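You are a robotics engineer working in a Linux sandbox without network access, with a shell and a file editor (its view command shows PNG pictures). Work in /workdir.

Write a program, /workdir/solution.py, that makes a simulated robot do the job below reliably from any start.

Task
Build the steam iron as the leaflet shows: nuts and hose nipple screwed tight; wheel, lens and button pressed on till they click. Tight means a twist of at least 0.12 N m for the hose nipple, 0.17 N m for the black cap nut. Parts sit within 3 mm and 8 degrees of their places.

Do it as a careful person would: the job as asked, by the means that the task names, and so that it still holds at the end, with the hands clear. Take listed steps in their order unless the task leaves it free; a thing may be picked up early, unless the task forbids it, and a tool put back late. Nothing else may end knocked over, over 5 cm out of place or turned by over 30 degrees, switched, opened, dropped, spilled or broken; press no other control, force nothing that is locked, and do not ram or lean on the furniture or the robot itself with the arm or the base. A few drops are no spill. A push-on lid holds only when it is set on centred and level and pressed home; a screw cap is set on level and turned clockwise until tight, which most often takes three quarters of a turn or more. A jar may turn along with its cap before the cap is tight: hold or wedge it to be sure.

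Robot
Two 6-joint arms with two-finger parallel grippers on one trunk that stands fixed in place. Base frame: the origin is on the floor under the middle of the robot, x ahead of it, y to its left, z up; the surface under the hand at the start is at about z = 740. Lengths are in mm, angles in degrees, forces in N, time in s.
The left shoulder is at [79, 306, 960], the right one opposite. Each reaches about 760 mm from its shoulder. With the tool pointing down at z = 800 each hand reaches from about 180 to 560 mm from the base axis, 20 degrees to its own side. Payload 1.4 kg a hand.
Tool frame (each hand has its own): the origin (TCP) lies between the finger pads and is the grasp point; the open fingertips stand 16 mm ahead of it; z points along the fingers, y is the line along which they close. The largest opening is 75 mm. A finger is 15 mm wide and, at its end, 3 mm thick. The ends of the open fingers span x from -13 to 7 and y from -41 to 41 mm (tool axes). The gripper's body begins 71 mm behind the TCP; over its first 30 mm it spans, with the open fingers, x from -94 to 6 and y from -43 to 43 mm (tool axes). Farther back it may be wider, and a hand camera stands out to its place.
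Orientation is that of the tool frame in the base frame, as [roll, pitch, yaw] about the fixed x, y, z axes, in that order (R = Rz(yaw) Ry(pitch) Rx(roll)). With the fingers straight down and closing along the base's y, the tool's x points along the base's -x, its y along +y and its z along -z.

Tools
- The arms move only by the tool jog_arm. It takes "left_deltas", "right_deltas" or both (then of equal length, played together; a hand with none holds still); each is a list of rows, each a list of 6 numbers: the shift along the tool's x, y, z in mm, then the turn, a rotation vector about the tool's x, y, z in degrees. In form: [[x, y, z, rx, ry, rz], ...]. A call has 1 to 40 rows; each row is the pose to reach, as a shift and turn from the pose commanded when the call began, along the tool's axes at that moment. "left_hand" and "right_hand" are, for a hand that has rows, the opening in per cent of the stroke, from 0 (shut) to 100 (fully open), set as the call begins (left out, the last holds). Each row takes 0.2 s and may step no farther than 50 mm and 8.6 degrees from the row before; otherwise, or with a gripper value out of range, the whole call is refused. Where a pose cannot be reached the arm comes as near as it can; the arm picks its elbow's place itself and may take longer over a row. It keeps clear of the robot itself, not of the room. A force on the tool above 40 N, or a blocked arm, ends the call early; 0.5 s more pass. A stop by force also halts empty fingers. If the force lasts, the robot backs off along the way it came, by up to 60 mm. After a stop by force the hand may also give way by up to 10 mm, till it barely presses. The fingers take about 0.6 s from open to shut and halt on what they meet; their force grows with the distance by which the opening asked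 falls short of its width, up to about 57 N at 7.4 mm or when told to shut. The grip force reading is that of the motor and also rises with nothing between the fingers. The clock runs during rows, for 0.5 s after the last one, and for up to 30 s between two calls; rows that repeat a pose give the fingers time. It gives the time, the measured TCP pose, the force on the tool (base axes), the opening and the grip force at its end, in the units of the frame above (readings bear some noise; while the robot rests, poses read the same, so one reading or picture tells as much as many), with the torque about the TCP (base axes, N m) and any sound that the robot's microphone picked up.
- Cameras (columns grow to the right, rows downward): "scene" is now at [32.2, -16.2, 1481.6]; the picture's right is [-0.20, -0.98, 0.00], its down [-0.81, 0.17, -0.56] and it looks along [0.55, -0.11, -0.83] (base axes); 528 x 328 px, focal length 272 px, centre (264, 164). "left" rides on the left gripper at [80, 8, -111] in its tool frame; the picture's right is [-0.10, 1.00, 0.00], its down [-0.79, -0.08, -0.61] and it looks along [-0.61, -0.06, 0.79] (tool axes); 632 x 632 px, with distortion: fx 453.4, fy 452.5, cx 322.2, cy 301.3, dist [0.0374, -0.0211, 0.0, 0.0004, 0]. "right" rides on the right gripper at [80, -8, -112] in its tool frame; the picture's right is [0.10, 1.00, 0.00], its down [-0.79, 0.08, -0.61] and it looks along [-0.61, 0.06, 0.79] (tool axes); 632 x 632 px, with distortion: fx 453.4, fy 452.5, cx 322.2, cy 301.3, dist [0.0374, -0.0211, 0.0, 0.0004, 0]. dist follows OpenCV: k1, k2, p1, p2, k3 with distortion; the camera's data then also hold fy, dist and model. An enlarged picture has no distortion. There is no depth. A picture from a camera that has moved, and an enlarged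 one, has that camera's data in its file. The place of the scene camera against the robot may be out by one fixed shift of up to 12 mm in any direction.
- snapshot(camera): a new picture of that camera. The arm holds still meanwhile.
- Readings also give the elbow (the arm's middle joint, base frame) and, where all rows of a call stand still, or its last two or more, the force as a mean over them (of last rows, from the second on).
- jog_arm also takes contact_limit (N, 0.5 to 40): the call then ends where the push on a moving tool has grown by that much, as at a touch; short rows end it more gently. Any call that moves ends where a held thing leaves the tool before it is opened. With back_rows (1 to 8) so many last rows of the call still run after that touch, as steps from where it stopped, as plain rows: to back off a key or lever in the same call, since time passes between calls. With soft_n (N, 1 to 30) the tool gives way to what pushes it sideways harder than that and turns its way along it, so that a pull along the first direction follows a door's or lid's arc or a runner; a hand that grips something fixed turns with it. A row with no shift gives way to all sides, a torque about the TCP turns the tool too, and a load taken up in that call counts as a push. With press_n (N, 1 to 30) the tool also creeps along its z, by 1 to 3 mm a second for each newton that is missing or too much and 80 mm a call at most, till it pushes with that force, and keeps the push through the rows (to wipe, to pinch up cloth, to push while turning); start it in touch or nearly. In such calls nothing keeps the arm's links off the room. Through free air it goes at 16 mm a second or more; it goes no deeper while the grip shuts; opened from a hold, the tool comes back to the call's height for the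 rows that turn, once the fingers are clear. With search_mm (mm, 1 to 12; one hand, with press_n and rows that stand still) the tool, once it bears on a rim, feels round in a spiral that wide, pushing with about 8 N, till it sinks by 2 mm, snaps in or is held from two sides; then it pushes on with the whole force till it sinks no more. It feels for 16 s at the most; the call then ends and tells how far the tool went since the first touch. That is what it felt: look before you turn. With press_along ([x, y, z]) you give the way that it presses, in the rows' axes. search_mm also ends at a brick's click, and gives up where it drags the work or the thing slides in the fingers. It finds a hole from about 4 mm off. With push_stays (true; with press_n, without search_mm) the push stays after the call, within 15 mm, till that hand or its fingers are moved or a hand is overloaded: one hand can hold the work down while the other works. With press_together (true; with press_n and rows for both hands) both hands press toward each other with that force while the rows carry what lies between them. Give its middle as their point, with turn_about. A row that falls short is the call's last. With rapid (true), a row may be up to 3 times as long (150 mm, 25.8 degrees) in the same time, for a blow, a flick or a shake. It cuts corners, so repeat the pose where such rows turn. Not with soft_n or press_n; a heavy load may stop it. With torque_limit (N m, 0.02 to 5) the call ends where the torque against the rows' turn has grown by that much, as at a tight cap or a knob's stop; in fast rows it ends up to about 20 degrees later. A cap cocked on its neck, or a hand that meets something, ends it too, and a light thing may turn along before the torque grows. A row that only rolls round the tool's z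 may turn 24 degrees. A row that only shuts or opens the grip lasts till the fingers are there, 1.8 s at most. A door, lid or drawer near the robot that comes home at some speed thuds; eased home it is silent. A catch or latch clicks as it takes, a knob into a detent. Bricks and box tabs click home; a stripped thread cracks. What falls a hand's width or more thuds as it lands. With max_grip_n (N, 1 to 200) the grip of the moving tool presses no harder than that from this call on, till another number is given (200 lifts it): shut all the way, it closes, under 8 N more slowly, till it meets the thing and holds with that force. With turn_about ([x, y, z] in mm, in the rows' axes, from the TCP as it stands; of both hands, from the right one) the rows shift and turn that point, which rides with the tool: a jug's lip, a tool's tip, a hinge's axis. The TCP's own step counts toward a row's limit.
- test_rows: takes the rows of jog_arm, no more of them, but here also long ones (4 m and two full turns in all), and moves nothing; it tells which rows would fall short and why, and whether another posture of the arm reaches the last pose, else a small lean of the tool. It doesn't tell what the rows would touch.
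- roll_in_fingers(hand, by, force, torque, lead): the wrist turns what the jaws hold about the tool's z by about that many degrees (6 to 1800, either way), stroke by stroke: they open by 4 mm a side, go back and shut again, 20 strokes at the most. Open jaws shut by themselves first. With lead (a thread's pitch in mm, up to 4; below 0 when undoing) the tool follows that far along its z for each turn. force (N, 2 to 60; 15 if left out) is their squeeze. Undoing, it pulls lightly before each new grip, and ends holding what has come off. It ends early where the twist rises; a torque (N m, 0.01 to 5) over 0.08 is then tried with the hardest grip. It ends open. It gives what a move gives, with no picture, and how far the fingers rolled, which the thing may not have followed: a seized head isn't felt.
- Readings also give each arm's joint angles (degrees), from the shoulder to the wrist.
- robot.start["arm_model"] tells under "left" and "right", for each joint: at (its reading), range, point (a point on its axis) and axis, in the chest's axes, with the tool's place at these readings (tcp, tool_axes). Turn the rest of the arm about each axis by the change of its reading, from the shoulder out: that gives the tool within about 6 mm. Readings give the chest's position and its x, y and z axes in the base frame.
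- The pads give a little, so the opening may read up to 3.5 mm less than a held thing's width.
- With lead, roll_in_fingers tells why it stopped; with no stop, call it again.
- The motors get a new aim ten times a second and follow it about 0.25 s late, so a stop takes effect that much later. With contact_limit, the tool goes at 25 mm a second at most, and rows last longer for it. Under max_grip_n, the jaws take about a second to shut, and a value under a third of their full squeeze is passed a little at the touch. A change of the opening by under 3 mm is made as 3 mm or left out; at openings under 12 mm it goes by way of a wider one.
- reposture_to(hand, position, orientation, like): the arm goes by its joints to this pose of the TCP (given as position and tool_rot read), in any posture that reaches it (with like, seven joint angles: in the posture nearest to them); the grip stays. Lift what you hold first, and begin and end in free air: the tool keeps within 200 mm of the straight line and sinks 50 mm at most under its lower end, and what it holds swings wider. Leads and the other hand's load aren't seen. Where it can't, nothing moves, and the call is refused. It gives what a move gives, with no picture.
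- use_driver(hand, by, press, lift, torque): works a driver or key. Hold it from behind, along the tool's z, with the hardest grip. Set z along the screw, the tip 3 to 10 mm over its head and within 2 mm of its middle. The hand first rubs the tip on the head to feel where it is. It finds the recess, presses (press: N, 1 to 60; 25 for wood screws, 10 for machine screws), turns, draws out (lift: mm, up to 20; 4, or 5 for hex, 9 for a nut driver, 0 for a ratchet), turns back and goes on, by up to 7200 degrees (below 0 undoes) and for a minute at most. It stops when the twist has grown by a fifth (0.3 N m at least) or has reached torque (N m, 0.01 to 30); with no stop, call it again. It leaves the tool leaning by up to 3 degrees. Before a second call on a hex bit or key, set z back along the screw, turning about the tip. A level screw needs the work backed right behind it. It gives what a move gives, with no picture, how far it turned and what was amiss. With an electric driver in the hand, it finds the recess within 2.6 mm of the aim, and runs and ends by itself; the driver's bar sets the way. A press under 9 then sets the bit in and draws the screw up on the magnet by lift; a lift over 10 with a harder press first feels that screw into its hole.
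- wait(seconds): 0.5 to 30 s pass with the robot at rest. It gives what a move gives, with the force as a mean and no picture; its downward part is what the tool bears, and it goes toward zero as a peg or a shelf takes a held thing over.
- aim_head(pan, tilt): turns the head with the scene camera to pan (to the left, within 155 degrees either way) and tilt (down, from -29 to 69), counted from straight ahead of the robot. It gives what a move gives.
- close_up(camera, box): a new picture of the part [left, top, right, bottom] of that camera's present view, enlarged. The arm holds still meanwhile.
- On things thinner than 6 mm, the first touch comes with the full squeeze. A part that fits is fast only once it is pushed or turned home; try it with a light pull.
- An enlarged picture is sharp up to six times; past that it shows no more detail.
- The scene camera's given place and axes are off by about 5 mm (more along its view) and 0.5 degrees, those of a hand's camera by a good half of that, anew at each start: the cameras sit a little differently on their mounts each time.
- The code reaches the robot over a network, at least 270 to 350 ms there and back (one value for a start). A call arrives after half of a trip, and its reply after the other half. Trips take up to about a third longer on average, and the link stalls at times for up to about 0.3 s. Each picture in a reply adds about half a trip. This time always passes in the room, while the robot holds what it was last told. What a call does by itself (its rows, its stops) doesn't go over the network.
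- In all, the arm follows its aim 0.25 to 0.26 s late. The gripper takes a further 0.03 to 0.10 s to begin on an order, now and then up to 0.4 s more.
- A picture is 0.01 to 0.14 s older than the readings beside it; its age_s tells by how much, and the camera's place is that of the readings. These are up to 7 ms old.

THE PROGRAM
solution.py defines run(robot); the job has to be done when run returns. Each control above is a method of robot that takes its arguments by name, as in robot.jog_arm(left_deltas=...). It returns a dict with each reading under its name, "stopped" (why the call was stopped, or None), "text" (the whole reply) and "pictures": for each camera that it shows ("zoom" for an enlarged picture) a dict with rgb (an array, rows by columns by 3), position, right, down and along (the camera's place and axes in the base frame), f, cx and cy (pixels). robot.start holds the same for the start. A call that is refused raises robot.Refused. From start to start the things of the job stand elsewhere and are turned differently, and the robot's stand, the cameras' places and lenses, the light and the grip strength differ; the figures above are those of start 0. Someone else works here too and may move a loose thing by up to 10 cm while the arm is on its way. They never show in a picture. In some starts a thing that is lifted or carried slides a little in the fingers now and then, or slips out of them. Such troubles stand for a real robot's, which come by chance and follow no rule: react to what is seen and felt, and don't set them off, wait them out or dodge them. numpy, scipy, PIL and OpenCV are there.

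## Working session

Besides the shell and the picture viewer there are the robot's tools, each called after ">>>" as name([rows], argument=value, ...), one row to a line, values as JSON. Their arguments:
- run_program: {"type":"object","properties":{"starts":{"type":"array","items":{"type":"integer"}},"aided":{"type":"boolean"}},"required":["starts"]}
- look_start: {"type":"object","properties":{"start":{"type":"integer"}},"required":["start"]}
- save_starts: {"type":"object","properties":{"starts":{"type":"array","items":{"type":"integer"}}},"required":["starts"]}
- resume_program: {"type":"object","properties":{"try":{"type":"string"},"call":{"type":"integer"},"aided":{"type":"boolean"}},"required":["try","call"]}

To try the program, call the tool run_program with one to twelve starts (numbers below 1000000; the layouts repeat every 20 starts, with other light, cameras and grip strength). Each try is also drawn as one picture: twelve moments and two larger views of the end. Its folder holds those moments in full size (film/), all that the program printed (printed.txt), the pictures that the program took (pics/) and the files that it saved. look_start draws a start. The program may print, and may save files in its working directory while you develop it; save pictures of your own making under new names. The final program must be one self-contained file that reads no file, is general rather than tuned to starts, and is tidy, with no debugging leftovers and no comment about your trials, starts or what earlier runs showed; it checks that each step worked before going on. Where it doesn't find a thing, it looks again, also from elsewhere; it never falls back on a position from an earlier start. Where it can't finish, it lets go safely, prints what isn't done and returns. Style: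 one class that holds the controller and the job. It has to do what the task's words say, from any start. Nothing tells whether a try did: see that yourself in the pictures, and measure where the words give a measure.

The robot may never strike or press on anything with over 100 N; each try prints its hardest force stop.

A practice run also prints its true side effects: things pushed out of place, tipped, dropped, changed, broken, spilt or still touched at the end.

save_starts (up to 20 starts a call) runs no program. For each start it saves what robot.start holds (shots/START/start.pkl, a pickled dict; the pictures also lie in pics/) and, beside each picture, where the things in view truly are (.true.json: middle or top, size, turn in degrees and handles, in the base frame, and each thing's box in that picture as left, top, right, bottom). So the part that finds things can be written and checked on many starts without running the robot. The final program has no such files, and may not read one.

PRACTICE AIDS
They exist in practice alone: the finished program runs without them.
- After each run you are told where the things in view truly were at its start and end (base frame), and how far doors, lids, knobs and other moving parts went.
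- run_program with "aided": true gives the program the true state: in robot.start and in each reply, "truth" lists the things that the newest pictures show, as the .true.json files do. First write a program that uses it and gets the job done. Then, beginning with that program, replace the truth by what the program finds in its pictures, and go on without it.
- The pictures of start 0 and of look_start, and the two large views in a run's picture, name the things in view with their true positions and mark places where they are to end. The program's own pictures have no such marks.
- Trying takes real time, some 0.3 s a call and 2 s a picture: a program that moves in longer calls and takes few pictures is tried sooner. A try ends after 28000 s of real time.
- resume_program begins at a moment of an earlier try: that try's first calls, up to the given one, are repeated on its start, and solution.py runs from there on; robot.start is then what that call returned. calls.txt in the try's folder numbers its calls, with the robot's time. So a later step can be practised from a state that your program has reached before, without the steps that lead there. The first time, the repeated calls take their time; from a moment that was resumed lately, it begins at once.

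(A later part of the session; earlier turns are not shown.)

>>> run_program(starts=[106,109,114,115,100,101,102,104,110,112,116,118], aided=true)

```text
start 106: the program ran to its end; ended at 3867 s after 1948 calls; force stops 0; side effects: none; picture: runs/021_start106/film.png
truly, at the start (base frame, mm): soleplate middle [588.0, -114.0, 811.0], turned -139.0 degrees; heating element middle [662.0, 270.0, 755.0], turned -84.0 degrees; pressure plate middle [570.0, 271.0, 748.0], turned -84.0 degrees; thermostat middle [791.0, 192.0, 763.0], turned -16.0 degrees; steel cover middle [674.0, -435.0, 771.0], turned -94.0 degrees; cork handle middle [566.0, -403.0, 758.0], turned -94.0 degrees; white spacer middle [497.0, 311.0, 752.0], turned -84.0 degrees; handle post middle [490.0, -342.0, 766.0], turned -94.0 degrees; washer middle [469.0, -466.0, 753.0], turned -94.0 degrees; white spacer middle [442.0, 306.0, 752.0], turned -84.0 degrees; handle post middle [486.0, -402.0, 766.0], turned -94.0 degrees; washer middle [466.0, -518.0, 753.0], turned -94.0 degrees; black cap nut middle [447.0, 231.0, 753.0], turned 96.0 degrees; black cap nut middle [455.0, 156.0, 753.0], turned 96.0 degrees; thermostat wheel middle [525.0, 143.0, 751.0], turned 96.0 degrees; yellow lamp lens middle [508.0, 207.0, 750.0], turned 96.0 degrees
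truly, at the end (base frame, mm): soleplate middle [461.0, -98.0, 811.0], turned -104.0 degrees; steel cover middle [461.0, -100.0, 782.0], turned -105.0 degrees; cork handle middle [461.0, -101.0, 859.0], turned -104.0 degrees; handle post middle [446.0, -157.0, 822.0], turned -131.0 degrees; handle post middle [469.0, -65.0, 822.0], turned -105.0 degrees; black cap nut middle [469.0, -64.0, 879.0], turned -71.0 degrees; black cap nut middle [446.0, -157.0, 879.0], turned 44.0 degrees; thermostat wheel middle [459.0, -110.0, 808.0], turned 34.0 degrees; yellow lamp lens middle [476.0, -43.0, 806.0], turned 54.0 degrees; hose nipple middle [474.0, -185.0, 814.0], turned -92.0 degrees; red steam button middle [477.0, -38.0, 873.0], turned 88.0 degrees
Setback: the fingers did not get down to the soleplate
Setback: the cover cannot be brought to its seat
Setback: the cover cannot be brought to its seat
Setback: the cover cannot be brought to its seat
Setback: the cover is not seen where it was
Setback: the wheel did not go on
Setback: something keeps the wheel from its seat
Setback: there is no room to turn the nut
Setback: the button cannot be reached on the iron
Setback: the button cannot be reached on the iron
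Setback: the button cannot be reached on the iron
The iron is built.

start 109: the program ran to its end; ended at 2063 s after 992 calls; force stops 0; side effects: none; picture: runs/021_start109/film.png
truly, at the start (base frame, mm): soleplate middle [379.0, 88.0, 811.0], turned -142.0 degrees; heating element middle [474.0, 388.0, 755.0], turned -90.0 degrees; pressure plate middle [382.0, 399.0, 748.0], turned -90.0 degrees; thermostat middle [553.0, 377.0, 763.0], turned 43.0 degrees; thermal fuse middle [394.0, 281.0, 754.0], turned -90.0 degrees; steel cover middle [455.0, -246.0, 771.0], turned -90.0 degrees; cork handle middle [345.0, -221.0, 758.0], turned -90.0 degrees; handle post middle [265.0, -165.0, 766.0], turned -90.0 degrees; handle post middle [265.0, -225.0, 766.0], turned -90.0 degrees; black cap nut middle [256.0, 371.0, 753.0], turned 90.0 degrees; black cap nut middle [256.0, 296.0, 753.0], turned 90.0 degrees; thermostat wheel middle [324.0, 276.0, 751.0], turned 90.0 degrees; yellow lamp lens middle [314.0, 341.0, 750.0], turned 90.0 degrees; hose nipple middle [340.0, -342.0, 758.0], turned 90.0 degrees; red steam button middle [314.0, 396.0, 750.0], turned 90.0 degrees; iron element tray middle [374.0, 356.0, 748.0], turned -90.0 degrees
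truly, at the end (base frame, mm): soleplate middle [342.0, 43.0, 811.0], turned -135.0 degrees; steel cover middle [341.0, 42.0, 782.0], turned -136.0 degrees; cork handle middle [340.0, 42.0, 859.0], turned -135.0 degrees; handle post middle [367.0, 68.0, 822.0], turned -123.0 degrees; black cap nut middle [367.0, 68.0, 879.0], turned -162.0 degrees; black cap nut middle [300.0, 1.0, 879.0], turned 11.0 degrees; thermostat wheel middle [334.0, 34.0, 808.0], turned 49.0 degrees; yellow lamp lens middle [384.0, 83.0, 806.0], turned 160.0 degrees; hose nipple middle [309.0, -37.0, 814.0], turned 48.0 degrees; red steam button middle [386.0, 88.0, 873.0], turned 50.0 degrees; iron element tray middle [374.0, 356.0, 748.0], turned -90.0 degrees
Setback: the seat of the element cannot be reached with this hold
Setback: the nut is not seen where it was
The iron is built.

start 114: the program ran to its end; ended at 2159 s after 1079 calls; force stops 0; side effects: none; picture: runs/021_start114/film.png
truly, at the start (base frame, mm): soleplate middle [431.0, -15.0, 811.0], turned -15.0 degrees; heating element middle [515.0, 366.0, 755.0], turned -94.0 degrees; pressure plate middle [423.0, 382.0, 748.0], turned -94.0 degrees; thermostat middle [586.0, 323.0, 763.0], turned -28.0 degrees; thermal fuse middle [428.0, 264.0, 754.0], turned -94.0 degrees; steel cover middle [501.0, -253.0, 771.0], turned -90.0 degrees; cork handle middle [391.0, -228.0, 758.0], turned -90.0 degrees; white spacer middle [359.0, 434.0, 752.0], turned -94.0 degrees; handle post middle [310.0, -173.0, 766.0], turned -90.0 degrees; washer middle [298.0, -298.0, 753.0], turned -90.0 degrees; white spacer middle [304.0, 438.0, 752.0], turned -94.0 degrees; handle post middle [311.0, -233.0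, 766.0], turned -90.0 degrees; washer middle [298.0, -350.0, 753.0], turned -90.0 degrees; black cap nut middle [296.0, 363.0, 753.0], turned 86.0 degrees; black cap nut middle [291.0, 288.0, 753.0], turned 86.0 degrees; thermostat wheel middle [358.0, 264.0, 751.0], turned 86.0 degrees
truly, at the end (base frame, mm): soleplate middle [292.0, 80.0, 811.0], turned -76.0 degrees; steel cover middle [293.0, 79.0, 782.0], turned -77.0 degrees; cork handle middle [293.0, 77.0, 859.0], turned -76.0 degrees; handle post middle [284.0, 113.0, 822.0], turned -133.0 degrees; black cap nut middle [307.0, 22.0, 879.0], turned 64.0 degrees; black cap nut middle [284.0, 114.0, 879.0], turned 105.0 degrees; thermostat wheel middle [297.0, 68.0, 808.0], turned 108.0 degrees; yellow lamp lens middle [279.0, 136.0, 806.0], turned 115.0 degrees; red steam button middle [278.0, 140.0, 873.0], turned 82.0 degrees; iron element tray middle [413.0, 341.0, 748.0], turned -94.0 degrees
Setback: the seat of the element cannot be reached with this hold
Setback: the spacer is not seen where it was
The iron is built.

start 115: the program ran to its end; ended at 1897 s after 510 calls; force stops 0; side effects: press cover on the floor; picture: runs/021_start115/film.png
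truly, at the start (base frame, mm): soleplate middle [363.0, -16.0, 811.0], turned -65.0 degrees; heating element middle [483.0, 408.0, 755.0], turned -86.0 degrees; pressure plate middle [371.0, 391.0, 748.0], turned -85.0 degrees; thermostat middle [511.0, 250.0, 767.0], turned 85.0 degrees; thermal fuse middle [393.0, 275.0, 754.0], turned -85.0 degrees; steel cover middle [475.0, -295.0, 771.0], turned -88.0 degrees; cork handle middle [364.0, -273.0, 758.0], turned -88.0 degrees; handle post middle [282.0, -220.0, 766.0], turned -88.0 degrees; washer middle [273.0, -345.0, 753.0], turned -88.0 degrees; handle post middle [284.0, -280.0, 766.0], turned -88.0 degrees; washer middle [275.0, -397.0, 753.0], turned -88.0 degrees; black cap nut middle [248.0, 353.0, 753.0], turned 95.0 degrees; black cap nut middle [254.0, 279.0, 753.0], turned 95.0 degrees; thermostat wheel middle [323.0, 264.0, 751.0], turned 95.0 degrees; hose nipple middle [363.0, -395.0, 758.0], turned 92.0 degrees; iron cover tray middle [390.0, -302.0, 748.0], turned -88.0 degrees
truly, at the end (base frame, mm): soleplate middle [318.0, 64.0, 811.0], turned -90.0 degrees; heating element middle [317.0, 52.0, 765.0], turned -90.0 degrees; pressure plate middle [318.0, 52.0, 767.0], turned -90.0 degrees; thermostat middle [319.0, 53.0, 786.0], turned -122.0 degrees; thermal fuse middle [319.0, 77.0, 774.0], turned -95.0 degrees; steel cover middle [59.0, -956.0, 23.0], turned 151.0 degrees; cork handle middle [364.0, -273.0, 758.0], turned -88.0 degrees; white spacer middle [317.0, 4.0, 779.0], turned -133.0 degrees; handle post middle [282.0, -220.0, 766.0], turned -88.0 degrees; white spacer middle [317.0, 99.0, 779.0], turned -105.0 degrees; handle post middle [284.0, -280.0, 766.0], turned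 -88.0 degrees; black cap nut middle [248.0, 353.0, 753.0], turned 95.0 degrees; black cap nut middle [254.0, 279.0, 753.0], turned 95.0 degrees; thermostat wheel middle [323.0, 264.0, 751.0], turned 95.0 degrees; hose nipple middle [363.0, -395.0, 758.0], turned 92.0 degrees; iron element tray middle [367.0, 348.0, 748.0], turned -85.0 degrees
Setback: the seat of the element cannot be reached with this hold
Setback: the left arm was stopped: out of reach
Setback: the left arm was stopped: out of reach
Setback: the right arm was stopped: stopped in row 7 (right hand): the held thing left the tool; the commanded pose is now the measured one
Setback: no cover was found
Setback: no cover was found
Setback: no cover was found
Setback: no cover was found
Not done: cover, wheel, lens, nipple, post, post, handle, washer, washer, nut, nut, button

start 100: the program ran to its end; ended at 320 s after 139 calls; force stops 0; side effects: none; picture: runs/021_start100/film.png
truly, at the start (base frame, mm): soleplate middle [529.0, -124.0, 811.0], turned -157.0 degrees; heating element middle [615.0, 243.0, 755.0], turned -90.0 degrees; pressure plate middle [522.0, 253.0, 748.0], turned -90.0 degrees; thermostat middle [703.0, 196.0, 763.0], turned 155.0 degrees; thermal fuse middle [535.0, 136.0, 754.0], turned -90.0 degrees; steel cover middle [596.0, -439.0, 771.0], turned -88.0 degrees; cork handle middle [486.0, -417.0, 758.0], turned -88.0 degrees; white spacer middle [454.0, 300.0, 752.0], turned -90.0 degrees; handle post middle [404.0, -364.0, 766.0], turned -88.0 degrees; washer middle [395.0, -490.0, 753.0], turned -88.0 degrees; white spacer middle [399.0, 300.0, 752.0], turned -90.0 degrees; handle post middle [406.0, -424.0, 766.0], turned -88.0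 degrees; black cap nut middle [397.0, 225.0, 753.0], turned 90.0 degrees; black cap nut middle [397.0, 150.0, 753.0], turned 90.0 degrees; thermostat wheel middle [465.0, 130.0, 751.0], turned 90.0 degrees; yellow lamp lens middle [455.0, 195.0, 750.0], turned 90.0 degrees
truly, at the end (base frame, mm): soleplate middle [372.0, -57.0, 811.0], turned -89.0 degrees; heating element middle [593.0, 157.0, 755.0], turned -91.0 degrees; pressure plate middle [522.0, 253.0, 748.0], turned -90.0 degrees; thermostat middle [703.0, 196.0, 763.0], turned 155.0 degrees; thermal fuse middle [535.0, 136.0, 754.0], turned -90.0 degrees; steel cover middle [596.0, -439.0, 771.0], turned -88.0 degrees; cork handle middle [486.0, -417.0, 758.0], turned -88.0 degrees; handle post middle [404.0, -364.0, 766.0], turned -88.0 degrees; washer middle [395.0, -490.0, 753.0], turned -88.0 degrees; handle post middle [406.0, -424.0, 766.0], turned -88.0 degrees; washer middle [397.0, -542.0, 753.0], turned -88.0 degrees; black cap nut middle [397.0, 225.0, 753.0], turned 90.0 degrees; black cap nut middle [397.0, 150.0, 753.0], turned 90.0 degrees; thermostat wheel middle [465.0, 130.0, 751.0], turned 90.0 degrees; hose nipple middle [485.0, -539.0, 758.0], turned 92.0 degrees
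Setback: the element is not seen where it was
Setback: the element cannot be brought to its seat
Setback: the element cannot be brought to its seat
Setback: the element cannot be brought to its seat
Setback: the element cannot be brought to its seat
Setback: the element cannot be brought to its seat
Setback: the element cannot be brought to its seat
Not done: element, plate, fuse, thermostat, spacer, spacer, cover, wheel, lens, nipple, post, post, handle, washer, washer, nut, nut, button

start 101: the program ran to its end; ended at 2118 s after 1030 calls; force stops 0; side effects: none; picture: runs/021_start101/film.png
truly, at the start (base frame, mm): soleplate middle [348.0, -3.0, 811.0], turned -11.0 degrees; heating element middle [459.0, 340.0, 755.0], turned -82.0 degrees; pressure plate middle [367.0, 338.0, 748.0], turned -82.0 degrees; thermal fuse middle [394.0, 224.0, 754.0], turned -82.0 degrees; steel cover middle [446.0, -254.0, 771.0], turned -84.0 degrees; cork handle middle [334.0, -241.0, 758.0], turned -84.0 degrees; handle post middle [248.0, -194.0, 766.0], turned -84.0 degrees; washer middle [249.0, -320.0, 753.0], turned -84.0 degrees; handle post middle [255.0, -254.0, 766.0], turned -84.0 degrees; washer middle [255.0, -372.0, 753.0], turned -84.0 degrees; black cap nut middle [245.0, 294.0, 753.0], turned 98.0 degrees; black cap nut middle [255.0, 220.0, 753.0], turned 98.0 degrees; thermostat wheel middle [326.0, 209.0, 751.0], turned 98.0 degrees; yellow lamp lens middle [307.0, 272.0, 750.0], turned 98.0 degrees; hose nipple middle [342.0, -362.0, 758.0], turned 96.0 degrees; red steam button middle [300.0, 327.0, 750.0], turned 98.0 degrees
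truly, at the end (base frame, mm): soleplate middle [306.0, 32.0, 811.0], turned -61.0 degrees; steel cover middle [308.0, 31.0, 782.0], turned -62.0 degrees; cork handle middle [308.0, 29.0, 859.0], turned -61.0 degrees; handle post middle [289.0, 64.0, 822.0], turned -16.0 degrees; handle post middle [335.0, -20.0, 822.0], turned 146.0 degrees; washer middle [335.0, -20.0, 868.0], turned -145.0 degrees; black cap nut middle [336.0, -20.0, 879.0], turned 33.0 degrees; black cap nut middle [289.0, 63.0, 879.0], turned 42.0 degrees; thermostat wheel middle [314.0, 21.0, 808.0], turned 136.0 degrees; yellow lamp lens middle [280.0, 83.0, 806.0], turned 125.0 degrees; hose nipple middle [375.0, -22.0, 814.0], turned 114.0 degrees; red steam button middle [277.0, 87.0, 873.0], turned -44.0 degrees; iron element tray middle [364.0, 295.0, 748.0], turned -82.0 degrees; iron cover tray middle [362.0, -268.0, 748.0], turned -84.0 degrees
Setback: the seat of the element cannot be reached with this hold
Setback: the nut is not seen where it was
The iron is built.

start 102: the program ran to its end; ended at 1950 s after 936 calls; force stops 0; side effects: none; picture: runs/021_start102/film.png
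truly, at the start (base frame, mm): soleplate middle [455.0, 129.0, 811.0], turned -44.0 degrees; heating element middle [565.0, 467.0, 755.0], turned -94.0 degrees; pressure plate middle [475.0, 485.0, 748.0], turned -94.0 degrees; thermostat middle [690.0, 403.0, 763.0], turned -33.0 degrees; steel cover middle [551.0, -170.0, 771.0], turned -92.0 degrees; cork handle middle [442.0, -141.0, 758.0], turned -92.0 degrees; white spacer middle [410.0, 538.0, 752.0], turned -94.0 degrees; handle post middle [364.0, -83.0, 766.0], turned -92.0 degrees; washer middle [347.0, -208.0, 753.0], turned -92.0 degrees; white spacer middle [356.0, 542.0, 752.0], turned -94.0 degrees; handle post middle [362.0, -143.0, 766.0], turned -92.0 degrees; washer middle [346.0, -260.0, 753.0], turned -92.0 degrees; black cap nut middle [347.0, 467.0, 753.0], turned 86.0 degrees; black cap nut middle [341.0, 393.0, 753.0], turned 86.0 degrees; thermostat wheel middle [407.0, 368.0, 751.0], turned 86.0 degrees; yellow lamp lens middle [402.0, 433.0, 750.0], turned 86.0 degrees
truly, at the end (base frame, mm): soleplate middle [383.0, 95.0, 811.0], turned -135.0 degrees; steel cover middle [383.0, 95.0, 782.0], turned -136.0 degrees; cork handle middle [381.0, 93.0, 859.0], turned -135.0 degrees; handle post middle [408.0, 120.0, 822.0], turned -81.0 degrees; black cap nut middle [341.0, 52.0, 879.0], turned -51.0 degrees; black cap nut middle [408.0, 120.0, 879.0], turned -180.0 degrees; thermostat wheel middle [375.0, 85.0, 808.0], turned -137.0 degrees; yellow lamp lens middle [425.0, 136.0, 806.0], turned 159.0 degrees; hose nipple middle [352.0, 15.0, 814.0], turned 16.0 degrees; red steam button middle [427.0, 140.0, 873.0], turned 51.0 degrees; iron element tray middle [463.0, 443.0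, 748.0], turned -94.0 degrees
The iron is built.

start 104: the program ran to its end; ended at 2052 s after 999 calls; force stops 0; side effects: none; picture: runs/021_start104/film.png
truly, at the start (base frame, mm): soleplate middle [460.0, 108.0, 811.0], turned -32.0 degrees; heating element middle [533.0, 460.0, 755.0], turned -92.0 degrees; pressure plate middle [441.0, 474.0, 748.0], turned -92.0 degrees; thermostat middle [678.0, 396.0, 763.0], turned 100.0 degrees; thermal fuse middle [450.0, 356.0, 754.0], turned -92.0 degrees; steel cover middle [480.0, -230.0, 771.0], turned 82.0 degrees; cork handle middle [396.0, -213.0, 758.0], turned -96.0 degrees; white spacer middle [374.0, 523.0, 752.0], turned -92.0 degrees; handle post middle [323.0, -150.0, 766.0], turned -96.0 degrees; washer middle [297.0, -273.0, 753.0], turned -96.0 degrees; white spacer middle [320.0, 525.0, 752.0], turned -92.0 degrees; handle post middle [316.0, -209.0, 766.0], turned -96.0 degrees; washer middle [291.0, -325.0, 753.0], turned -96.0 degrees; black cap nut middle [314.0, 450.0, 753.0], turned 88.0 degrees; black cap nut middle [312.0, 375.0, 753.0], turned 88.0 degrees; thermostat wheel middle [380.0, 353.0, 751.0], turned 88.0 degrees
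truly, at the end (base frame, mm): soleplate middle [375.0, 44.0, 811.0], turned -133.0 degrees; steel cover middle [375.0, 44.0, 782.0], turned -134.0 degrees; cork handle middle [373.0, 42.0, 859.0], turned -133.0 degrees; handle post middle [399.0, 70.0, 822.0], turned 168.0 degrees; black cap nut middle [334.0, 0.0, 879.0], turned 108.0 degrees; black cap nut middle [399.0, 70.0, 879.0], turned -7.0 degrees; thermostat wheel middle [367.0, 35.0, 808.0], turned 134.0 degrees; yellow lamp lens middle [416.0, 86.0, 806.0], turned 131.0 degrees; hose nipple middle [345.0, -37.0, 814.0], turned -51.0 degrees; red steam button middle [418.0, 90.0, 873.0], turned 81.0 degrees; iron element tray middle [432.0, 431.0, 748.0], turned -92.0 degrees
The iron is built.

start 110: the program ran to its end; ended at 2160 s after 1062 calls; force stops 0; side effects: none; picture: runs/021_start110/film.png
truly, at the start (base frame, mm): soleplate middle [421.0, 92.0, 811.0], turned -161.0 degrees; heating element middle [556.0, 469.0, 755.0], turned -86.0 degrees; pressure plate middle [463.0, 473.0, 748.0], turned -86.0 degrees; thermostat middle [703.0, 382.0, 763.0], turned -137.0 degrees; thermal fuse middle [484.0, 356.0, 754.0], turned -86.0 degrees; steel cover middle [571.0, -157.0, 771.0], turned -90.0 degrees; cork handle middle [461.0, -131.0, 758.0], turned -90.0 degrees; white spacer middle [392.0, 515.0, 752.0], turned -86.0 degrees; handle post middle [382.0, -76.0, 766.0], turned -90.0 degrees; washer middle [368.0, -201.0, 753.0], turned -90.0 degrees; white spacer middle [337.0, 511.0, 752.0], turned -86.0 degrees; handle post middle [381.0, -136.0, 766.0], turned -90.0 degrees; washer middle [368.0, -253.0, 753.0], turned -90.0 degrees; black cap nut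 middle [340.0, 436.0, 753.0], turned 94.0 degrees; black cap nut middle [345.0, 361.0, 753.0], turned 94.0 degrees; thermostat wheel middle [414.0, 346.0, 751.0], turned 94.0 degrees
truly, at the end (base frame, mm): soleplate middle [384.0, 57.0, 811.0], turned -167.0 degrees; steel cover middle [382.0, 57.0, 782.0], turned -168.0 degrees; cork handle middle [381.0, 57.0, 859.0], turned -167.0 degrees; handle post middle [418.0, 65.0, 822.0], turned 167.0 degrees; washer middle [418.0, 66.0, 868.0], turned -71.0 degrees; black cap nut middle [418.0, 65.0, 879.0], turned -38.0 degrees; black cap nut middle [325.0, 43.0, 879.0], turned -154.0 degrees; thermostat wheel middle [372.0, 54.0, 808.0], turned 111.0 degrees; yellow lamp lens middle [440.0, 69.0, 806.0], turned 136.0 degrees; hose nipple middle [313.0, 6.0, 814.0], turned 148.0 degrees; red steam button middle [445.0, 72.0, 873.0], turned -3.0 degrees; iron element tray middle [459.0, 430.0, 748.0], turned -86.0 degrees
The iron is built.

start 112: the program ran to its end; ended at 2302 s after 1108 calls; force stops 0; side effects: none; picture: runs/021_start112/film.png
truly, at the start (base frame, mm): soleplate middle [441.0, 33.0, 811.0], turned -111.0 degrees; heating element middle [530.0, 387.0, 755.0], turned -90.0 degrees; pressure plate middle [438.0, 398.0, 748.0], turned -90.0 degrees; thermostat middle [566.0, 271.0, 767.0], turned -133.0 degrees; thermal fuse middle [450.0, 280.0, 754.0], turned -90.0 degrees; steel cover middle [512.0, -261.0, 771.0], turned -95.0 degrees; cork handle middle [404.0, -227.0, 758.0], turned -95.0 degrees; white spacer middle [370.0, 445.0, 752.0], turned -90.0 degrees; handle post middle [329.0, -166.0, 766.0], turned -95.0 degrees; washer middle [306.0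, -289.0, 753.0], turned -95.0 degrees; white spacer middle [315.0, 445.0, 752.0], turned -90.0 degrees; handle post middle [324.0, -225.0, 766.0], turned -95.0 degrees; washer middle [302.0, -341.0, 753.0], turned -95.0 degrees; black cap nut middle [312.0, 370.0, 753.0], turned 90.0 degrees; black cap nut middle [312.0, 295.0, 753.0], turned 90.0 degrees; thermostat wheel middle [380.0, 275.0, 751.0], turned 90.0 degrees
truly, at the end (base frame, mm): soleplate middle [328.0, 13.0, 811.0], turned -94.0 degrees; steel cover middle [329.0, 12.0, 781.0], turned -95.0 degrees; cork handle middle [327.0, 9.0, 859.0], turned -94.0 degrees; handle post middle [324.0, -47.0, 822.0], turned -145.0 degrees; handle post middle [330.0, 48.0, 822.0], turned -136.0 degrees; black cap nut middle [324.0, -47.0, 879.0], turned 175.0 degrees; black cap nut middle [331.0, 48.0, 879.0], turned -81.0 degrees; thermostat wheel middle [328.0, 0.0, 808.0], turned -86.0 degrees; yellow lamp lens middle [333.0, 71.0, 806.0], turned 137.0 degrees; red steam button middle [332.0, 74.0, 873.0], turned 69.0 degrees; iron element tray middle [430.0, 355.0, 748.0], turned -90.0 degrees
Setback: the soleplate was missed
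Setback: the element is not seen where it was
Setback: the soleplate or the cover is not seen where it was
Setback: the lens is not seen where it was
The iron is built.

start 116: the program ran to its end; ended at 713 s after 334 calls; force stops 0; side effects: none; picture: runs/021_start116/film.png
truly, at the start (base frame, mm): soleplate middle [545.0, 32.0, 811.0], turned -90.0 degrees; heating element middle [633.0, 386.0, 755.0], turned -97.0 degrees; pressure plate middle [543.0, 407.0, 748.0], turned -97.0 degrees; thermostat middle [640.0, 243.0, 767.0], turned 99.0 degrees; thermal fuse middle [541.0, 289.0, 754.0], turned -97.0 degrees; steel cover middle [589.0, -227.0, 771.0], turned -87.0 degrees; cork handle middle [478.0, -208.0, 758.0], turned -87.0 degrees; white spacer middle [481.0, 462.0, 752.0], turned -97.0 degrees; handle post middle [395.0, -156.0, 766.0], turned -87.0 degrees; washer middle [388.0, -282.0, 753.0], turned -87.0 degrees; white spacer middle [427.0, 469.0, 752.0], turned -97.0 degrees; handle post middle [398.0, -216.0, 766.0], turned -87.0 degrees; washer middle [391.0, -334.0, 753.0], turned -87.0 degrees; black cap nut middle [415.0, 395.0, 753.0], turned 83.0 degrees; black cap nut middle [406.0, 320.0, 753.0], turned 83.0 degrees; thermostat wheel middle [471.0, 292.0, 751.0], turned 83.0 degrees
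truly, at the end (base frame, mm): soleplate middle [381.0, 21.0, 811.0], turned -92.0 degrees; heating element middle [541.0, -9.0, 751.0], turned -160.0 degrees; pressure plate middle [543.0, 407.0, 748.0], turned -97.0 degrees; thermostat middle [640.0, 243.0, 767.0], turned 99.0 degrees; steel cover middle [589.0, -227.0, 771.0], turned -87.0 degrees; cork handle middle [478.0, -208.0, 758.0], turned -87.0 degrees; white spacer middle [481.0, 462.0, 752.0], turned -97.0 degrees; handle post middle [395.0, -156.0, 766.0], turned -87.0 degrees; washer middle [388.0, -282.0, 753.0], turned -87.0 degrees; white spacer middle [427.0, 469.0, 752.0], turned -97.0 degrees; handle post middle [398.0, -216.0, 766.0], turned -87.0 degrees; washer middle [391.0, -334.0, 753.0], turned -87.0 degrees; black cap nut middle [415.0, 395.0, 753.0], turned 83.0 degrees; black cap nut middle [406.0, 320.0, 753.0], turned 83.0 degrees; thermostat wheel middle [471.0, 292.0, 751.0], turned 83.0 degrees; hose nipple middle [479.0, -329.0, 758.0], turned 93.0 degrees
Setback: the seat of the element cannot be reached with this hold
Setback: the seat of the element cannot be reached with this hold
Setback: the seat of the element cannot be reached with this hold
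Setback: the seat of the element cannot be reached with this hold
Setback: the seat of the element cannot be reached with this hold
Setback: the seat of the element cannot be reached with this hold
Setback: the seat of the element cannot be reached with this hold
Not done: element, plate, fuse, thermostat, spacer, spacer, cover, wheel, lens, nipple, post, post, handle, washer, washer, nut, nut, button

start 118: the program ran to its end; ended at 284 s after 155 calls; force stops 0; side effects: none; picture: runs/021_start118/film.png
truly, at the start (base frame, mm): soleplate middle [448.0, 97.0, 811.0], turned -48.0 degrees; heating element middle [511.0, 486.0, 755.0], turned -85.0 degrees; pressure plate middle [418.0, 488.0, 748.0], turned -85.0 degrees; thermostat middle [681.0, 382.0, 763.0], turned 135.0 degrees; thermal fuse middle [441.0, 372.0, 754.0], turned -85.0 degrees; steel cover middle [508.0, -239.0, 771.0], turned -94.0 degrees; cork handle middle [400.0, -207.0, 758.0], turned -94.0 degrees; handle post middle [324.0, -146.0, 766.0], turned -94.0 degrees; washer middle [303.0, -270.0, 753.0], turned -94.0 degrees; handle post middle [320.0, -206.0, 766.0], turned -94.0 degrees; black cap nut middle [295.0, 449.0, 753.0], turned 95.0 degrees; black cap nut middle [302.0, 375.0, 753.0], turned 95.0 degrees; thermostat wheel middle [371.0, 361.0, 751.0], turned 95.0 degrees; yellow lamp lens middle [356.0, 425.0, 750.0], turned 95.0 degrees; hose nipple middle [387.0, -328.0, 758.0], turned 86.0 degrees; iron cover tray middle [423.0, -238.0, 748.0], turned -94.0 degrees
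truly, at the end (base frame, mm): soleplate middle [448.0, 97.0, 811.0], turned -48.0 degrees; heating element middle [511.0, 486.0, 755.0], turned -85.0 degrees; pressure plate middle [418.0, 488.0, 748.0], turned -85.0 degrees; thermostat middle [681.0, 382.0, 763.0], turned 135.0 degrees; thermal fuse middle [441.0, 372.0, 754.0], turned -85.0 degrees; steel cover middle [508.0, -239.0, 771.0], turned -94.0 degrees; cork handle middle [400.0, -207.0, 758.0], turned -94.0 degrees; handle post middle [324.0, -146.0, 766.0], turned -94.0 degrees; washer middle [303.0, -270.0, 753.0], turned -94.0 degrees; handle post middle [320.0, -206.0, 766.0], turned -94.0 degrees; washer middle [299.0, -322.0, 753.0], turned -94.0 degrees; black cap nut middle [295.0, 449.0, 753.0], turned 95.0 degrees; black cap nut middle [302.0, 375.0, 753.0], turned 95.0 degrees; thermostat wheel middle [371.0, 361.0, 751.0], turned 95.0 degrees; yellow lamp lens middle [356.0, 425.0, 750.0], turned 95.0 degrees; hose nipple middle [387.0, -328.0, 758.0], turned 86.0 degrees
Setback: the soleplate was missed
Setback: the soleplate was missed
Setback: the soleplate was missed
Setback: the soleplate was missed
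Setback: the soleplate was missed
Setback: the soleplate was missed
Setback: the soleplate was missed
Not done: element, plate, fuse, thermostat, spacer, spacer, cover, wheel, lens, nipple, post, post, handle, washer, washer, nut, nut, button
```

```bash
cd /workdir; for d in runs/021_start*; do echo == $d $(tail -1 $d/printed.txt); grep "SETBACK\|Traceback" $d/log.txt | cut -c1-170; done
```

```text
== runs/021_start100 Not done: element, plate, fuse, thermostat, spacer, spacer, cover, wheel, lens, nipple, post, post, handle, washer, washer, nut, nut, button
 103.7 c46 SETBACK 0 the element is not seen where it was
 143.8 c66 SETBACK 0 the element cannot be brought to its seat
 193.0 c86 SETBACK 0 the element cannot be brought to its seat
 215.0 c99 SETBACK 0 the element cannot be brought to its seat
 264.2 c116 SETBACK 0 the element cannot be brought to its seat
 289.3 c129 SETBACK 0 the element cannot be brought to its seat
 315.8 c139 SETBACK 0 the element cannot be brought to its seat
== runs/021_start101 The iron is built.
 125.8 c55 SETBACK 0 the seat of the element cannot be reached with this hold
1325.8 c687 SETBACK 15 the nut is not seen where it was
== runs/021_start102 The iron is built.
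== runs/021_start104 The iron is built.
== runs/021_start106 The iron is built.
  63.2 c28 SETBACK 0 the fingers did not get down to the soleplate
1040.3 c574 SETBACK 6 the cover cannot be brought to its seat
1056.9 c587 SETBACK 6 the cover cannot be brought to its seat
1083.0 c604 SETBACK 6 the cover cannot be brought to its seat
1126.7 c622 SETBACK 6 the cover is not seen where it was
1623.4 c890 SETBACK 7 the wheel did not go on
1708.7 c941 SETBACK 7 something keeps the wheel from its seat
2552.9 c1357 SETBACK 15 there is no room to turn the nut
3760.6 c1893 SETBACK 17 the button cannot be reached on the iron
3774.3 c1906 SETBACK 17 the button cannot be reached on the iron
3788.8 c1916 SETBACK 17 the button cannot be reached on the iron
== runs/021_start109 The iron is built.
 108.8 c47 SETBACK 0 the seat of the element cannot be reached with this hold
1643.2 c809 SETBACK 16 the nut is not seen where it was
== runs/021_start110 The iron is built.
== runs/021_start112 The iron is built.
  68.7 c34 SETBACK 0 the soleplate was missed
 197.9 c91 SETBACK 0 the element is not seen where it was
 666.8 c342 SETBACK 6 the soleplate or the cover is not seen where it was
 848.6 c441 SETBACK 8 the lens is not seen where it was
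== runs/021_start114 The iron is built.
 130.4 c57 SETBACK 0 the seat of the element cannot be reached with this hold
 496.1 c263 SETBACK 5 the spacer is not seen where it was
== runs/021_start115 Not done: cover, wheel, lens, nipple, post, post, handle, washer, washer, nut, nut, button
 125.5 c54 SETBACK 0 the seat of the element cannot be reached with this hold
 509.7 c263 SETBACK 6 the left arm was stopped: out of reach
 550.1 c283 SETBACK 6 the left arm was stopped: out of reach
 579.1 c299 SETBACK 6 the right arm was stopped: stopped in row 7 (right hand): the held thing left the tool; the commanded pose is now the measured one
 821.3 c348 SETBACK 6 no cover was found
1166.4 c401 SETBACK 6 no cover was found
1478.8 c450 SETBACK 6 no cover was found
1856.1 c507 SETBACK 6 no cover was found
== runs/021_start116 Not done: element, plate, fuse, thermostat, spacer, spacer, cover, wheel, lens, nipple, post, post, handle, washer, washer, nut, nut, button
 219.5 c97 SETBACK 0 the seat of the element cannot be reached with this hold
 291.8 c133 SETBACK 0 the seat of the element cannot be reached with this hold
 387.4 c177 SETBACK 0 the seat of the element cannot be reached with this hold
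 460.9 c213 SETBACK 0 the seat of the element cannot be reached with this hold
 562.2 c259 SETBACK 0 the seat of the element cannot be reached with this hold
 632.8 c295 SETBACK 0 the seat of the element cannot be reached with this hold
 702.6 c331 SETBACK 0 the seat of the element cannot be reached with this hold
== runs/021_start118 Not done: element, plate, fuse, thermostat, spacer, spacer, cover, wheel, lens, nipple, post, post, handle, washer, washer, nut, nut, button
  51.0 c25 SETBACK 0 the soleplate was missed
  88.8 c48 SETBACK 0 the soleplate was missed
 127.0 c71 SETBACK 0 the soleplate was missed
 164.9 c91 SETBACK 0 the soleplate was missed
 203.5 c112 SETBACK 0 the soleplate was missed
 240.2 c132 SETBACK 0 the soleplate was missed
 275.9 c152 SETBACK 0 the soleplate was missed
```

```bash
cd /workdir; echo ==118; sed -n '1,/SETBACK/p' runs/021_start118/log.txt | grep -v survey | cut -c1-240; grep -n "jog_arm" runs/021_start118/calls.txt | sed -n 1,14p | cut -c1-200; echo ==112; sed -n '1,/SETBACK/p' runs/021_start112/log.txt | grep -v survey | cut -c1-240 | tail -12
```

```text
==118
   1.2 c1    drive left 1 left deg [0.0, 0.0, 0.02, 0.0, 0.0, 0.0] mm [-0.1 -0.  -0.1] F [-1.1, 0.0, -1.7] w 75.00 q [-25, 4, 95, 80, 1, -24]
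   3.6 c3    drive right 1 left deg [0.0, 0.0, 0.0, 0.0, 0.0, 0.0] mm [ 0.   -0.01 -0.07] F [-2.1, -1.5, -1.3] w 75.00 q [46, 21, 85, 75, 0, 45]
   8.8 c5    drive left 16 left deg [0.04, -0.33, 0.94, 0.09, 0.81, -0.07] mm [ 2.1 -5.9 -1.7] F [-0.3, -5.3, 0.5] w 75.00 q [76, 16, 93, 71, -1, 6]
  13.9 c6    drive right 20 left deg [0.49, 0.25, -0.5, 0.68, -0.24, 0.3] mm [4.4 2.  1.1] F [2.7, -6.1, 1.3] w 75.00 q [-76, 15, 94, 70, 0, -6]
  15.3 c16 station cost 200.57 39.67
  15.3 c16 station [ 508.14 -253.68] -93.02 -> [325.44  -0.1 ] -165.05 edge 210.53 53.34
  15.3 c16 shift 8.53 right 55 75
  37.0 c17    drive right 21 left deg [0.03, 0.12, 0.27, -0.19, 0.42, -0.25] mm [ 0.87 -2.87 -2.  ] F [-5.8, -2.0, -1.0] w 17.00 q [12, 43, 48, 76, 0, 0]
  37.0 c18   look 1 1.6s [0.47] right hand moved [ -3.22 -13.69 -12.     1.86   2.88  -1.11] sole0:0.47/298
  37.0 c18   look 2 1.4s [0.47] right hand moved [ -3.94 -13.81 -12.03   2.71   2.11  -1.38] sole0:0.47/315
  40.4 c19    drive right 6 left deg [-0.13, -0.58, 0.61, -0.24, -0.14, -0.1] mm [-0.94 -2.26  1.53] F [13.5, 3.0, 2.6] w 17.00 q [14, 41, 60, 64, 3, 1]
  40.4 c20   look 3 0.5s [0.45] right hand moved [ 0.52  1.46 -0.02  0.18  0.   -0.33] sole0:0.45/351
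  40.4 c20   look 4 0.8s [0.45] right hand moved [ 0.77  0.08  0.14  0.2   0.11 -0.4 ] sole0:0.45/353
  43.1 c21    drive right 4 left deg [-0.12, -0.34, -0.01, 0.3, 0.01, -0.09] mm [-1.26 -0.15  2.48] F [11.5, 4.1, 1.6] w 17.00 q [14, 41, 64, 60, 3, 1]
  45.9 c22    drive right 9 left deg [-0.03, 0.44, 0.26, 0.01, 0.01, -0.09] mm [-2.66  0.32 -4.28] F [-0.6, 0.7, 3.2] w 17.00 q [14, 43, 75, 45, 3, 1]
  47.9 c23    drive right 5 left deg [0.0, 0.37, -0.28, 0.45, 0.0, -0.28] mm [-0.24 -1.22 -1.34] F [-5.4, -1.3, 1.5] w 17.00 q [14, 44, 76, 45, 3, 1]
  49.8 c24    drive right 5 left deg [0.0, 0.1, 0.08, 0.07, 0.0, 0.08] mm [-0.57 -0.24 -1.07] F [-2.6, -1.4, 1.9] w 17.00 q [14, 44, 75, 45, 3, 0]
  51.0 c25 SETBACK 0 the soleplate was missed
1:1 1.2 s jog_arm
2:2 2.2 s jog_arm
3:3 3.6 s jog_arm
4:4 4.6 s jog_arm
5:5 8.8 s jog_arm
6:6 13.9 s jog_arm
17:17 37.0 s jog_arm
19:19 40.4 s jog_arm
21:21 43.1 s jog_arm
22:22 45.9 s jog_arm
23:23 47.9 s jog_arm
24:24 49.8 s jog_arm
25:25 51.0 s jog_arm
26:26 52.2 s jog_arm
==112
  48.0 c20   look 4 2.0s [0.26] right hand moved [-3.35  3.45 -8.25 -0.07  0.06 -2.06] sole0:0.26/404 cove0:0.37/224 hand0:0.49/101 post0:0.00/15
  48.0 c23   look 5 2.1s [0.81] right hand moved [-0.81 13.23 -2.52 -5.3  -1.83 -4.59] sole0:0.29/442 cove0:0.21/251 hand0:0.43/101 post0:0.00/22 sole1:0.25/708 sole2:0.81/419
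  54.0 c24    drive right 7 left deg [-0.0, -0.38, 0.09, 0.24, -0.23, -0.4] mm [-2.06  0.79  2.54] F [12.2, 5.9, 0.9] w 16.30 q [25, 50, 59, 66, -10, 46]
  54.0 c25   look 6 0.6s [0.25] right hand moved [ 2.28  0.36  1.61  0.04 -0.1   0.15] sole0:0.25/448 cove0:0.23/180 hand0:0.26/104 post0:0.00/10
  54.0 c25   look 7 0.4s [0.25] right hand moved [ 1.33  3.61  1.74 -0.02 -0.06  0.07] sole0:0.25/450 cove0:0.22/175 hand0:0.38/91
  54.0 c28   look 8 0.6s [0.8] right hand moved [ 3.26 -1.64 -1.44 -0.03 -0.48 -0.28] sole0:0.24/453 cove0:0.24/172 hand0:0.35/81 post0:0.00/9 sole1:0.22/747 sole2:0.80/466
  58.9 c29    drive right 3 left deg [0.07, -0.2, 0.74, -0.1, 0.18, -0.28] mm [-1.83 -2.88 -2.  ] F [11.8, 4.7, 1.1] w 16.30 q [26, 50, 60, 66, -11, 46]
  60.9 c30    drive right 5 left deg [0.0, 0.25, -0.32, 0.54, 0.01, -0.06] mm [-0.04 -0.97 -0.27] F [-3.2, -1.3, 1.1] w 16.30 q [26, 50, 60, 66, -11, 46]
  63.8 c31    drive right 9 left deg [0.07, 0.42, 0.26, -0.09, -0.28, -0.0] mm [-2.56 -0.28 -3.45] F [0.8, 0.6, 3.5] w 16.30 q [26, 52, 72, 51, -11, 46]
  65.5 c32    drive right 3 left deg [0.0, -0.0, -0.7, 0.19, -0.08, -0.01] mm [2.91 1.14 3.08] F [-8.7, -4.1, 0.8] w 16.30 q [26, 53, 73, 50, -11, 45]
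  67.5 c33    drive right 5 left deg [0.0, -0.38, 0.39, -0.04, 0.0, 0.3] mm [-1.48 -0.36  1.13] F [8.6, 3.4, -2.9] w 16.30 q [26, 53, 72, 50, -11, 45]
  68.7 c34 SETBACK 0 the soleplate was missed
```

```bash
cd /workdir && echo ==116; sed -n '/way element/,/SETBACK/p' runs/021_start116/log.txt | grep -v survey | cut -c1-240 | head -40; grep "station\|shift" runs/021_start116/log.txt | cut -c1-150 | head -20; echo == 100; grep -v "   drive\|load moved\|survey\|  look" runs/021_start100/log.txt | cut -c1-200 | head -40
```

```text
==116
 126.8 c64 way element 0 inf left 0 0
 126.8 c64 stop 6.75 left 5 [540.  30.]
 138.3 c65    drive left 25 left deg [-0.07, -0.05, 0.3, -0.12, 0.08, -0.16] mm [-1.05 -2.67 -0.75] F [-1.0, 0.1, 2.7] w 26.00 q [3, 57, 67, 19, 6, 6]
 138.3 c66   look 6 0.7s [0.76] left hand moved [ 1.9   0.46  5.12 -0.38 -2.42 -0.15] elem0:0.76/386 ther0:0.63/149
 141.1 c67    drive left 4 left deg [-0.12, 0.02, 0.21, -0.14, 0.1, -0.1] mm [-0.27 -1.71 -0.86] F [-14.0, -1.2, 1.2] w 26.00 q [3, 59, 64, 22, 5, 6]
 143.0 c68    drive left 4 left deg [-0.12, 0.07, 0.29, -0.32, 0.1, -0.1] mm [-0.67 -1.1  -1.46] F [2.0, 1.0, 2.6] w 26.00 q [3, 60, 65, 20, 5, 6]
 145.1 c69    drive left 5 left deg [0.0, -0.14, -0.36, 0.09, 0.02, 0.0] mm [1.91 0.28 3.53] F [-12.5, -0.1, 1.5] w 26.00 q [3, 61, 65, 20, 6, 6]
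 147.2 c70    drive left 5 left deg [0.0, -0.22, 0.37, -0.32, 0.0, 0.0] mm [-0.69 -1.47 -0.07] F [1.8, -0.5, -2.4] w 26.00 q [3, 61, 65, 20, 6, 6]
 155.6 c72    drive left 30 left deg [0.27, 0.18, 0.11, 0.71, 0.31, -0.46] mm [-1.48  4.99 -2.85] F [1.3, 0.1, 2.6] w 15.50 q [-33, 48, 80, 21, 21, 30]
 155.6 c73   look 7 1.0s [0.76] left hand moved [1.27 1.4  0.11 0.8  0.24 0.2 ] sole0:0.79/146 cove0:0.68/46 hand0:0.71/41 elem0:0.76/424 post0:0.76/55 post0:0.71/35 wash0:0.67/15
 155.6 c73      load moved [-1.07  3.77  5.1  -1.24 -0.67  0.04]
 159.0 c74    drive left 5 left deg [0.0, -0.22, -0.04, -0.04, 0.57, -0.3] mm [-0.17 -1.2   2.78] F [-7.8, 3.9, 1.0] w 15.50 q [-33, 49, 80, 20, 21, 30]
 161.7 c75    drive left 8 left deg [-0.19, 0.24, 1.0, -1.29, -0.35, 0.03] mm [-1.21  1.58 -5.39] F [1.6, 0.0, 5.1] w 15.50 q [-34, 53, 81, 16, 20, 29]
 163.0 c76    drive left 1 left deg [0.0, 0.11, -0.01, 0.0, 0.0, 0.0] mm [-0.    0.48 -1.06] F [-0.8, 0.4, -0.2] w 15.50 q [-34, 53, 81, 16, 20, 29]
 166.2 c78    drive left 4 left deg [0.0, -0.24, 0.5, -0.17, 0.02, 0.0] mm [-1.17  0.82 -0.6 ] F [-2.1, 1.4, -3.8] w 27.50 q [-34, 49, 79, 21, 20, 29]
 166.2 c79   look 8 3.8s [0.73] left hand moved [ 0.02  0.21 -2.2  -0.15  0.18  0.13] sole0:0.79/138 cove0:0.72/59 hand0:0.88/18 elem0:0.73/362 post0:0.74/56 post0:0.73/35 wash0:0.58/15
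 166.2 c79 way element 0 2.98 right 0 0
 175.0 c80    drive left 31 left deg [0.34, 0.69, 0.02, -0.31, 0.09, 0.33] mm [-0.11  1.81 -3.63] F [1.5, 7.0, 1.5] w 27.50 q [76, 12, 97, 69, 1, 4]
 182.5 c81    drive right 32 left deg [-0.16, 1.12, -0.18, -0.27, -0.21, -0.1] mm [ 0.57 -2.1  -8.6 ] F [9.3, 4.1, 2.4] w 27.10 q [29, 60, 43, 76, 0, 98]
 182.5 c82   look 9 4.1s [0.76] right hand moved [-0.21 11.37  0.82 -1.23 -2.55 -2.45] sole0:0.82/215 cove0:0.66/39 hand0:0.87/22 elem0:0.76/387 post0:0.79/53 post0:0.81/45 wash0:0.65/11 wash0:0.69/28
 186.8 c83    drive right 8 left deg [-0.11, 0.95, -0.76, 0.53, -0.11, -0.03] mm [-1.6  -0.14 -4.34] F [-1.3, 1.1, 4.0] w 27.10 q [27, 64, 50, 67, -2, 94]
 186.8 c84   look 10 0.5s [0.8] right hand moved [-0.15 -0.44 -0.11 -0.03 -0.17  0.09] sole0:0.79/195 elem0:0.80/415 post0:0.78/35 post0:0.73/28 wash0:0.63/11
 189.5 c85    drive right 3 left deg [-0.06, 0.33, -0.46, 0.13, -0.04, -0.03] mm [ 1.31 -0.15 -0.82] F [-13.0, -6.6, 1.0] w 27.10 q [27, 66, 49, 67, -2, 94]
 191.4 c86    drive right 4 left deg [-0.06, 0.13, -0.29, -0.08, -0.04, -0.03] mm [ 1.63 -0.39  0.5 ] F [-0.5, 0.4, 3.5] w 27.10 q [27, 67, 50, 65, -2, 94]
 193.1 c87    drive right 3 left deg [0.0, -0.1, 0.29, -0.1, 0.0, 0.18] mm [-0.45  0.13 -0.28] F [-8.4, -3.8, -0.4] w 27.10 q [27, 67, 50, 65, -2, 96]
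 200.4 c89    drive right 24 left deg [0.12, -0.64, 0.33, -0.16, -0.0, 0.2] mm [-0.06 -0.71  3.01] F [12.2, 6.5, 1.3] w 15.30 q [31, 45, 55, 82, -2, 30]
 200.4 c90   look 11 0.5s [0.81 0.81] right hand moved [-0.03 -0.2  -0.62  0.17 -0.33 -0.24] sole0:0.81/275 cove0:0.73/311 hand0:0.83/133 elem0:0.81/182 ther0:0.61/32 post0:0.77/45 post0:0.82/50
 200.4 c90      load moved [-2.83  0.02  5.83  1.64 -0.64  1.3 ]
 211.4 c91    drive right 23 left deg [0.07, 0.33, -0.46, 0.51, 0.11, -0.1] mm [-0.24 -1.84 -0.5 ] F [0.7, -1.4, 2.1] w 15.30 q [24, 61, 54, 68, -3, 93]
 211.4 c92   look 12 2.0s [0.83] right hand moved [ 0.87  1.87  0.64 -0.46  0.01  0.19] sole0:0.77/193 hand0:0.83/35 elem0:0.83/182 post0:0.83/65 post0:0.83/62 wash0:0.60/10 wash0:0.66/31
 211.4 c92      load moved [ 0.34  0.09  0.69  0.09 -0.58 -0.04]
 215.3 c93    drive right 8 left deg [0.18, 0.72, 0.24, 0.01, 0.57, 0.42] mm [-4.08 -0.56 -7.1 ] F [-7.9, -2.1, 4.7] w 15.30 q [23, 64, 57, 62, -4, 92]
 216.6 c94    drive right 1 left deg [0.0, 0.03, -0.07, 0.09, 0.0, 0.0] mm [-0.04 -0.79 -0.13] F [1.3, -0.6, -1.1] w 15.30 q [23, 64, 57, 62, -4, 92]
 219.5 c96    drive right 4 left deg [-0.0, -0.16, -0.19, -0.0, 0.02, 0.0] mm [1.53 0.53 1.63] F [-1.5, -0.4, -3.7] w 27.30 q [23, 61, 54, 67, -4, 92]
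 219.5 c97   look 13 2.0s [0.82] right hand moved [-0.22 -0.13 -0.34 -0.04  0.09 -0.  ] sole0:0.78/194 elem0:0.82/368 post0:0.84/64 post0:0.81/60 wash0:0.67/11 wash0:0.75/32
 219.5 c97 SETBACK 0 the seat of the element cannot be reached with this hold
 231.6 c117 way element 0 3.64 right 0 0
 257.6 c118    drive right 32 left deg [0.01, 0.39, -0.89, 0.57, 0.7, -0.35] mm [ 2.13 -3.19  0.24] F [0.2, -1.2, 3.4] w 26.20 q [24, 59, 56, 66, -3, 92]
 257.6 c119   look 14 0.7s [0.82] right hand moved [ 0.95  0.65  0.87 -0.13 -0.05 -0.04] sole0:0.79/189 hand0:0.87/11 elem0:0.82/409 post0:0.83/67 post0:0.81/60 wash0:0.68/31
 260.8 c120    drive right 5 left deg [0.12, 0.2, -0.48, -0.16, 0.08, 0.14] mm [2.57 0.72 0.77] F [-1.8, -0.8, 2.1] w 26.20 q [24, 60, 58, 63, -3, 92]
  15.2 c23 station cost 315.68 46.39
  15.2 c23 station [544.73  27.58] -89.90 -> [374.2   20.12] -89.88 edge 319.12 75.22
  15.2 c23 shift 5.23 left 102 30
  90.1 c46 shift 4.09 left 654 30
 231.6 c117 station cost 37.08 37.08
 231.6 c117 station [380.01  15.96] -91.92 -> [380.01  15.96] -91.92 edge 319.15 13.23
 303.8 c153 station cost 37.15 37.15
 303.8 c153 station [379.99  15.98] -91.93 -> [379.99  15.98] -91.93 edge 319.17 7.30
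 399.4 c197 station cost 37.07 37.07
 399.4 c197 station [380.02  15.99] -91.94 -> [380.02  15.99] -91.94 edge 319.18 10.17
 472.9 c233 station cost 38.18 38.18
 472.9 c233 station [380.05  15.97] -91.95 -> [380.05  15.97] -91.95 edge 319.15 8.46
 574.0 c279 station cost 37.06 37.06
 574.0 c279 station [380.01  15.98] -92.00 -> [380.01  15.98] -92.00 edge 319.19 5.79
 644.6 c315 station cost 37.21 37.21
 644.6 c315 station [380.01  15.97] -91.90 -> [380.01  15.97] -91.90 edge 319.17 5.77
== 100
  13.3 c16 station cost 173.14 51.11
  13.3 c16 station [ 521.63 -144.55] -157.18 -> [377.69 -80.06] -90.07 edge 322.65 73.89
  13.3 c16 shift 5.05 right 654 30
  83.9 c38 way element 0 inf left 0 0
  83.9 c38 stop 5.61 left 5 [540. -30.]
 103.7 c46 SETBACK 0 the element is not seen where it was
 117.9 c59 station cost 51.17 51.17
 117.9 c59 station [375.28 -84.6 ] -89.11 -> [375.28 -84.6 ] -89.11 edge 322.74 28.55
 143.8 c63 examine element 0 ['0.84:0F', '0.81:0', '0.81:0', '0.81:0', '0.80:0', '0.80:0', '0.80:0', '0.80:0', '0.80:0'] [[ -0.    -0.     1.  ]
 [599.48 143.61 744.1 ]]
 143.8 c63    truly [([593.0, 157.0, 755.0], 0, -91.0, [742.0, 767.0])]
 143.8 c66 way element 0 inf left 0 0
 143.8 c66 stop inf 
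 143.8 c66 SETBACK 0 the element cannot be brought to its seat
 167.0 c79 station cost 51.74 51.74
 167.0 c79 station [375.29 -84.6 ] -89.14 -> [375.29 -84.6 ] -89.14 edge 322.73 19.89
 193.0 c83 examine element 0 ['0.85:0F', '0.81:0', '0.81:0', '0.81:0', '0.81:0', '0.81:0', '0.81:0', '0.81:0', '0.81:0'] [[ -0.    -0.     1.  ]
 [599.44 143.52 744.09]]
 193.0 c83    truly [([593.0, 157.0, 755.0], 0, -91.0, [742.0, 767.0])]
 193.0 c86 way element 0 inf left 0 0
 193.0 c86 stop inf 
 193.0 c86 SETBACK 0 the element cannot be brought to its seat
 215.0 c99 station cost 49.36 49.36
 215.0 c99 station [375.28 -84.64] -89.14 -> [375.28 -84.64] -89.14 edge 322.77 14.49
 215.0 c99 way element 0 inf left 0 0
 215.0 c99 stop inf 
 215.0 c99 SETBACK 0 the element cannot be brought to its seat
 239.0 c109 station cost 49.37 49.37
 239.0 c109 station [375.29 -84.62] -89.13 -> [375.29 -84.62] -89.13 edge 322.65 14.30
 264.2 c113 examine element 0 ['0.84:0F', '0.80:0', '0.80:0', '0.80:0', '0.80:0', '0.80:0', '0.80:0', '0.80:0', '0.80:0'] [[ -0.    -0.     1.  ]
 [599.6  143.53 744.1 ]]
 264.2 c113    truly [([593.0, 157.0, 755.0], 0, -91.0, [742.0, 767.0])]
 264.2 c116 way element 0 inf left 0 0
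 264.2 c116 stop inf 
 264.2 c116 SETBACK 0 the element cannot be brought to its seat
 289.3 c129 station cost 49.36 49.36
 289.3 c129 station [375.28 -84.6 ] -89.13 -> [375.28 -84.6 ] -89.13 edge 322.76 22.51
 289.3 c129 way element 0 inf left 0 0
 289.3 c129 stop inf 
 289.3 c129 SETBACK 0 the element cannot be brought to its seat
```

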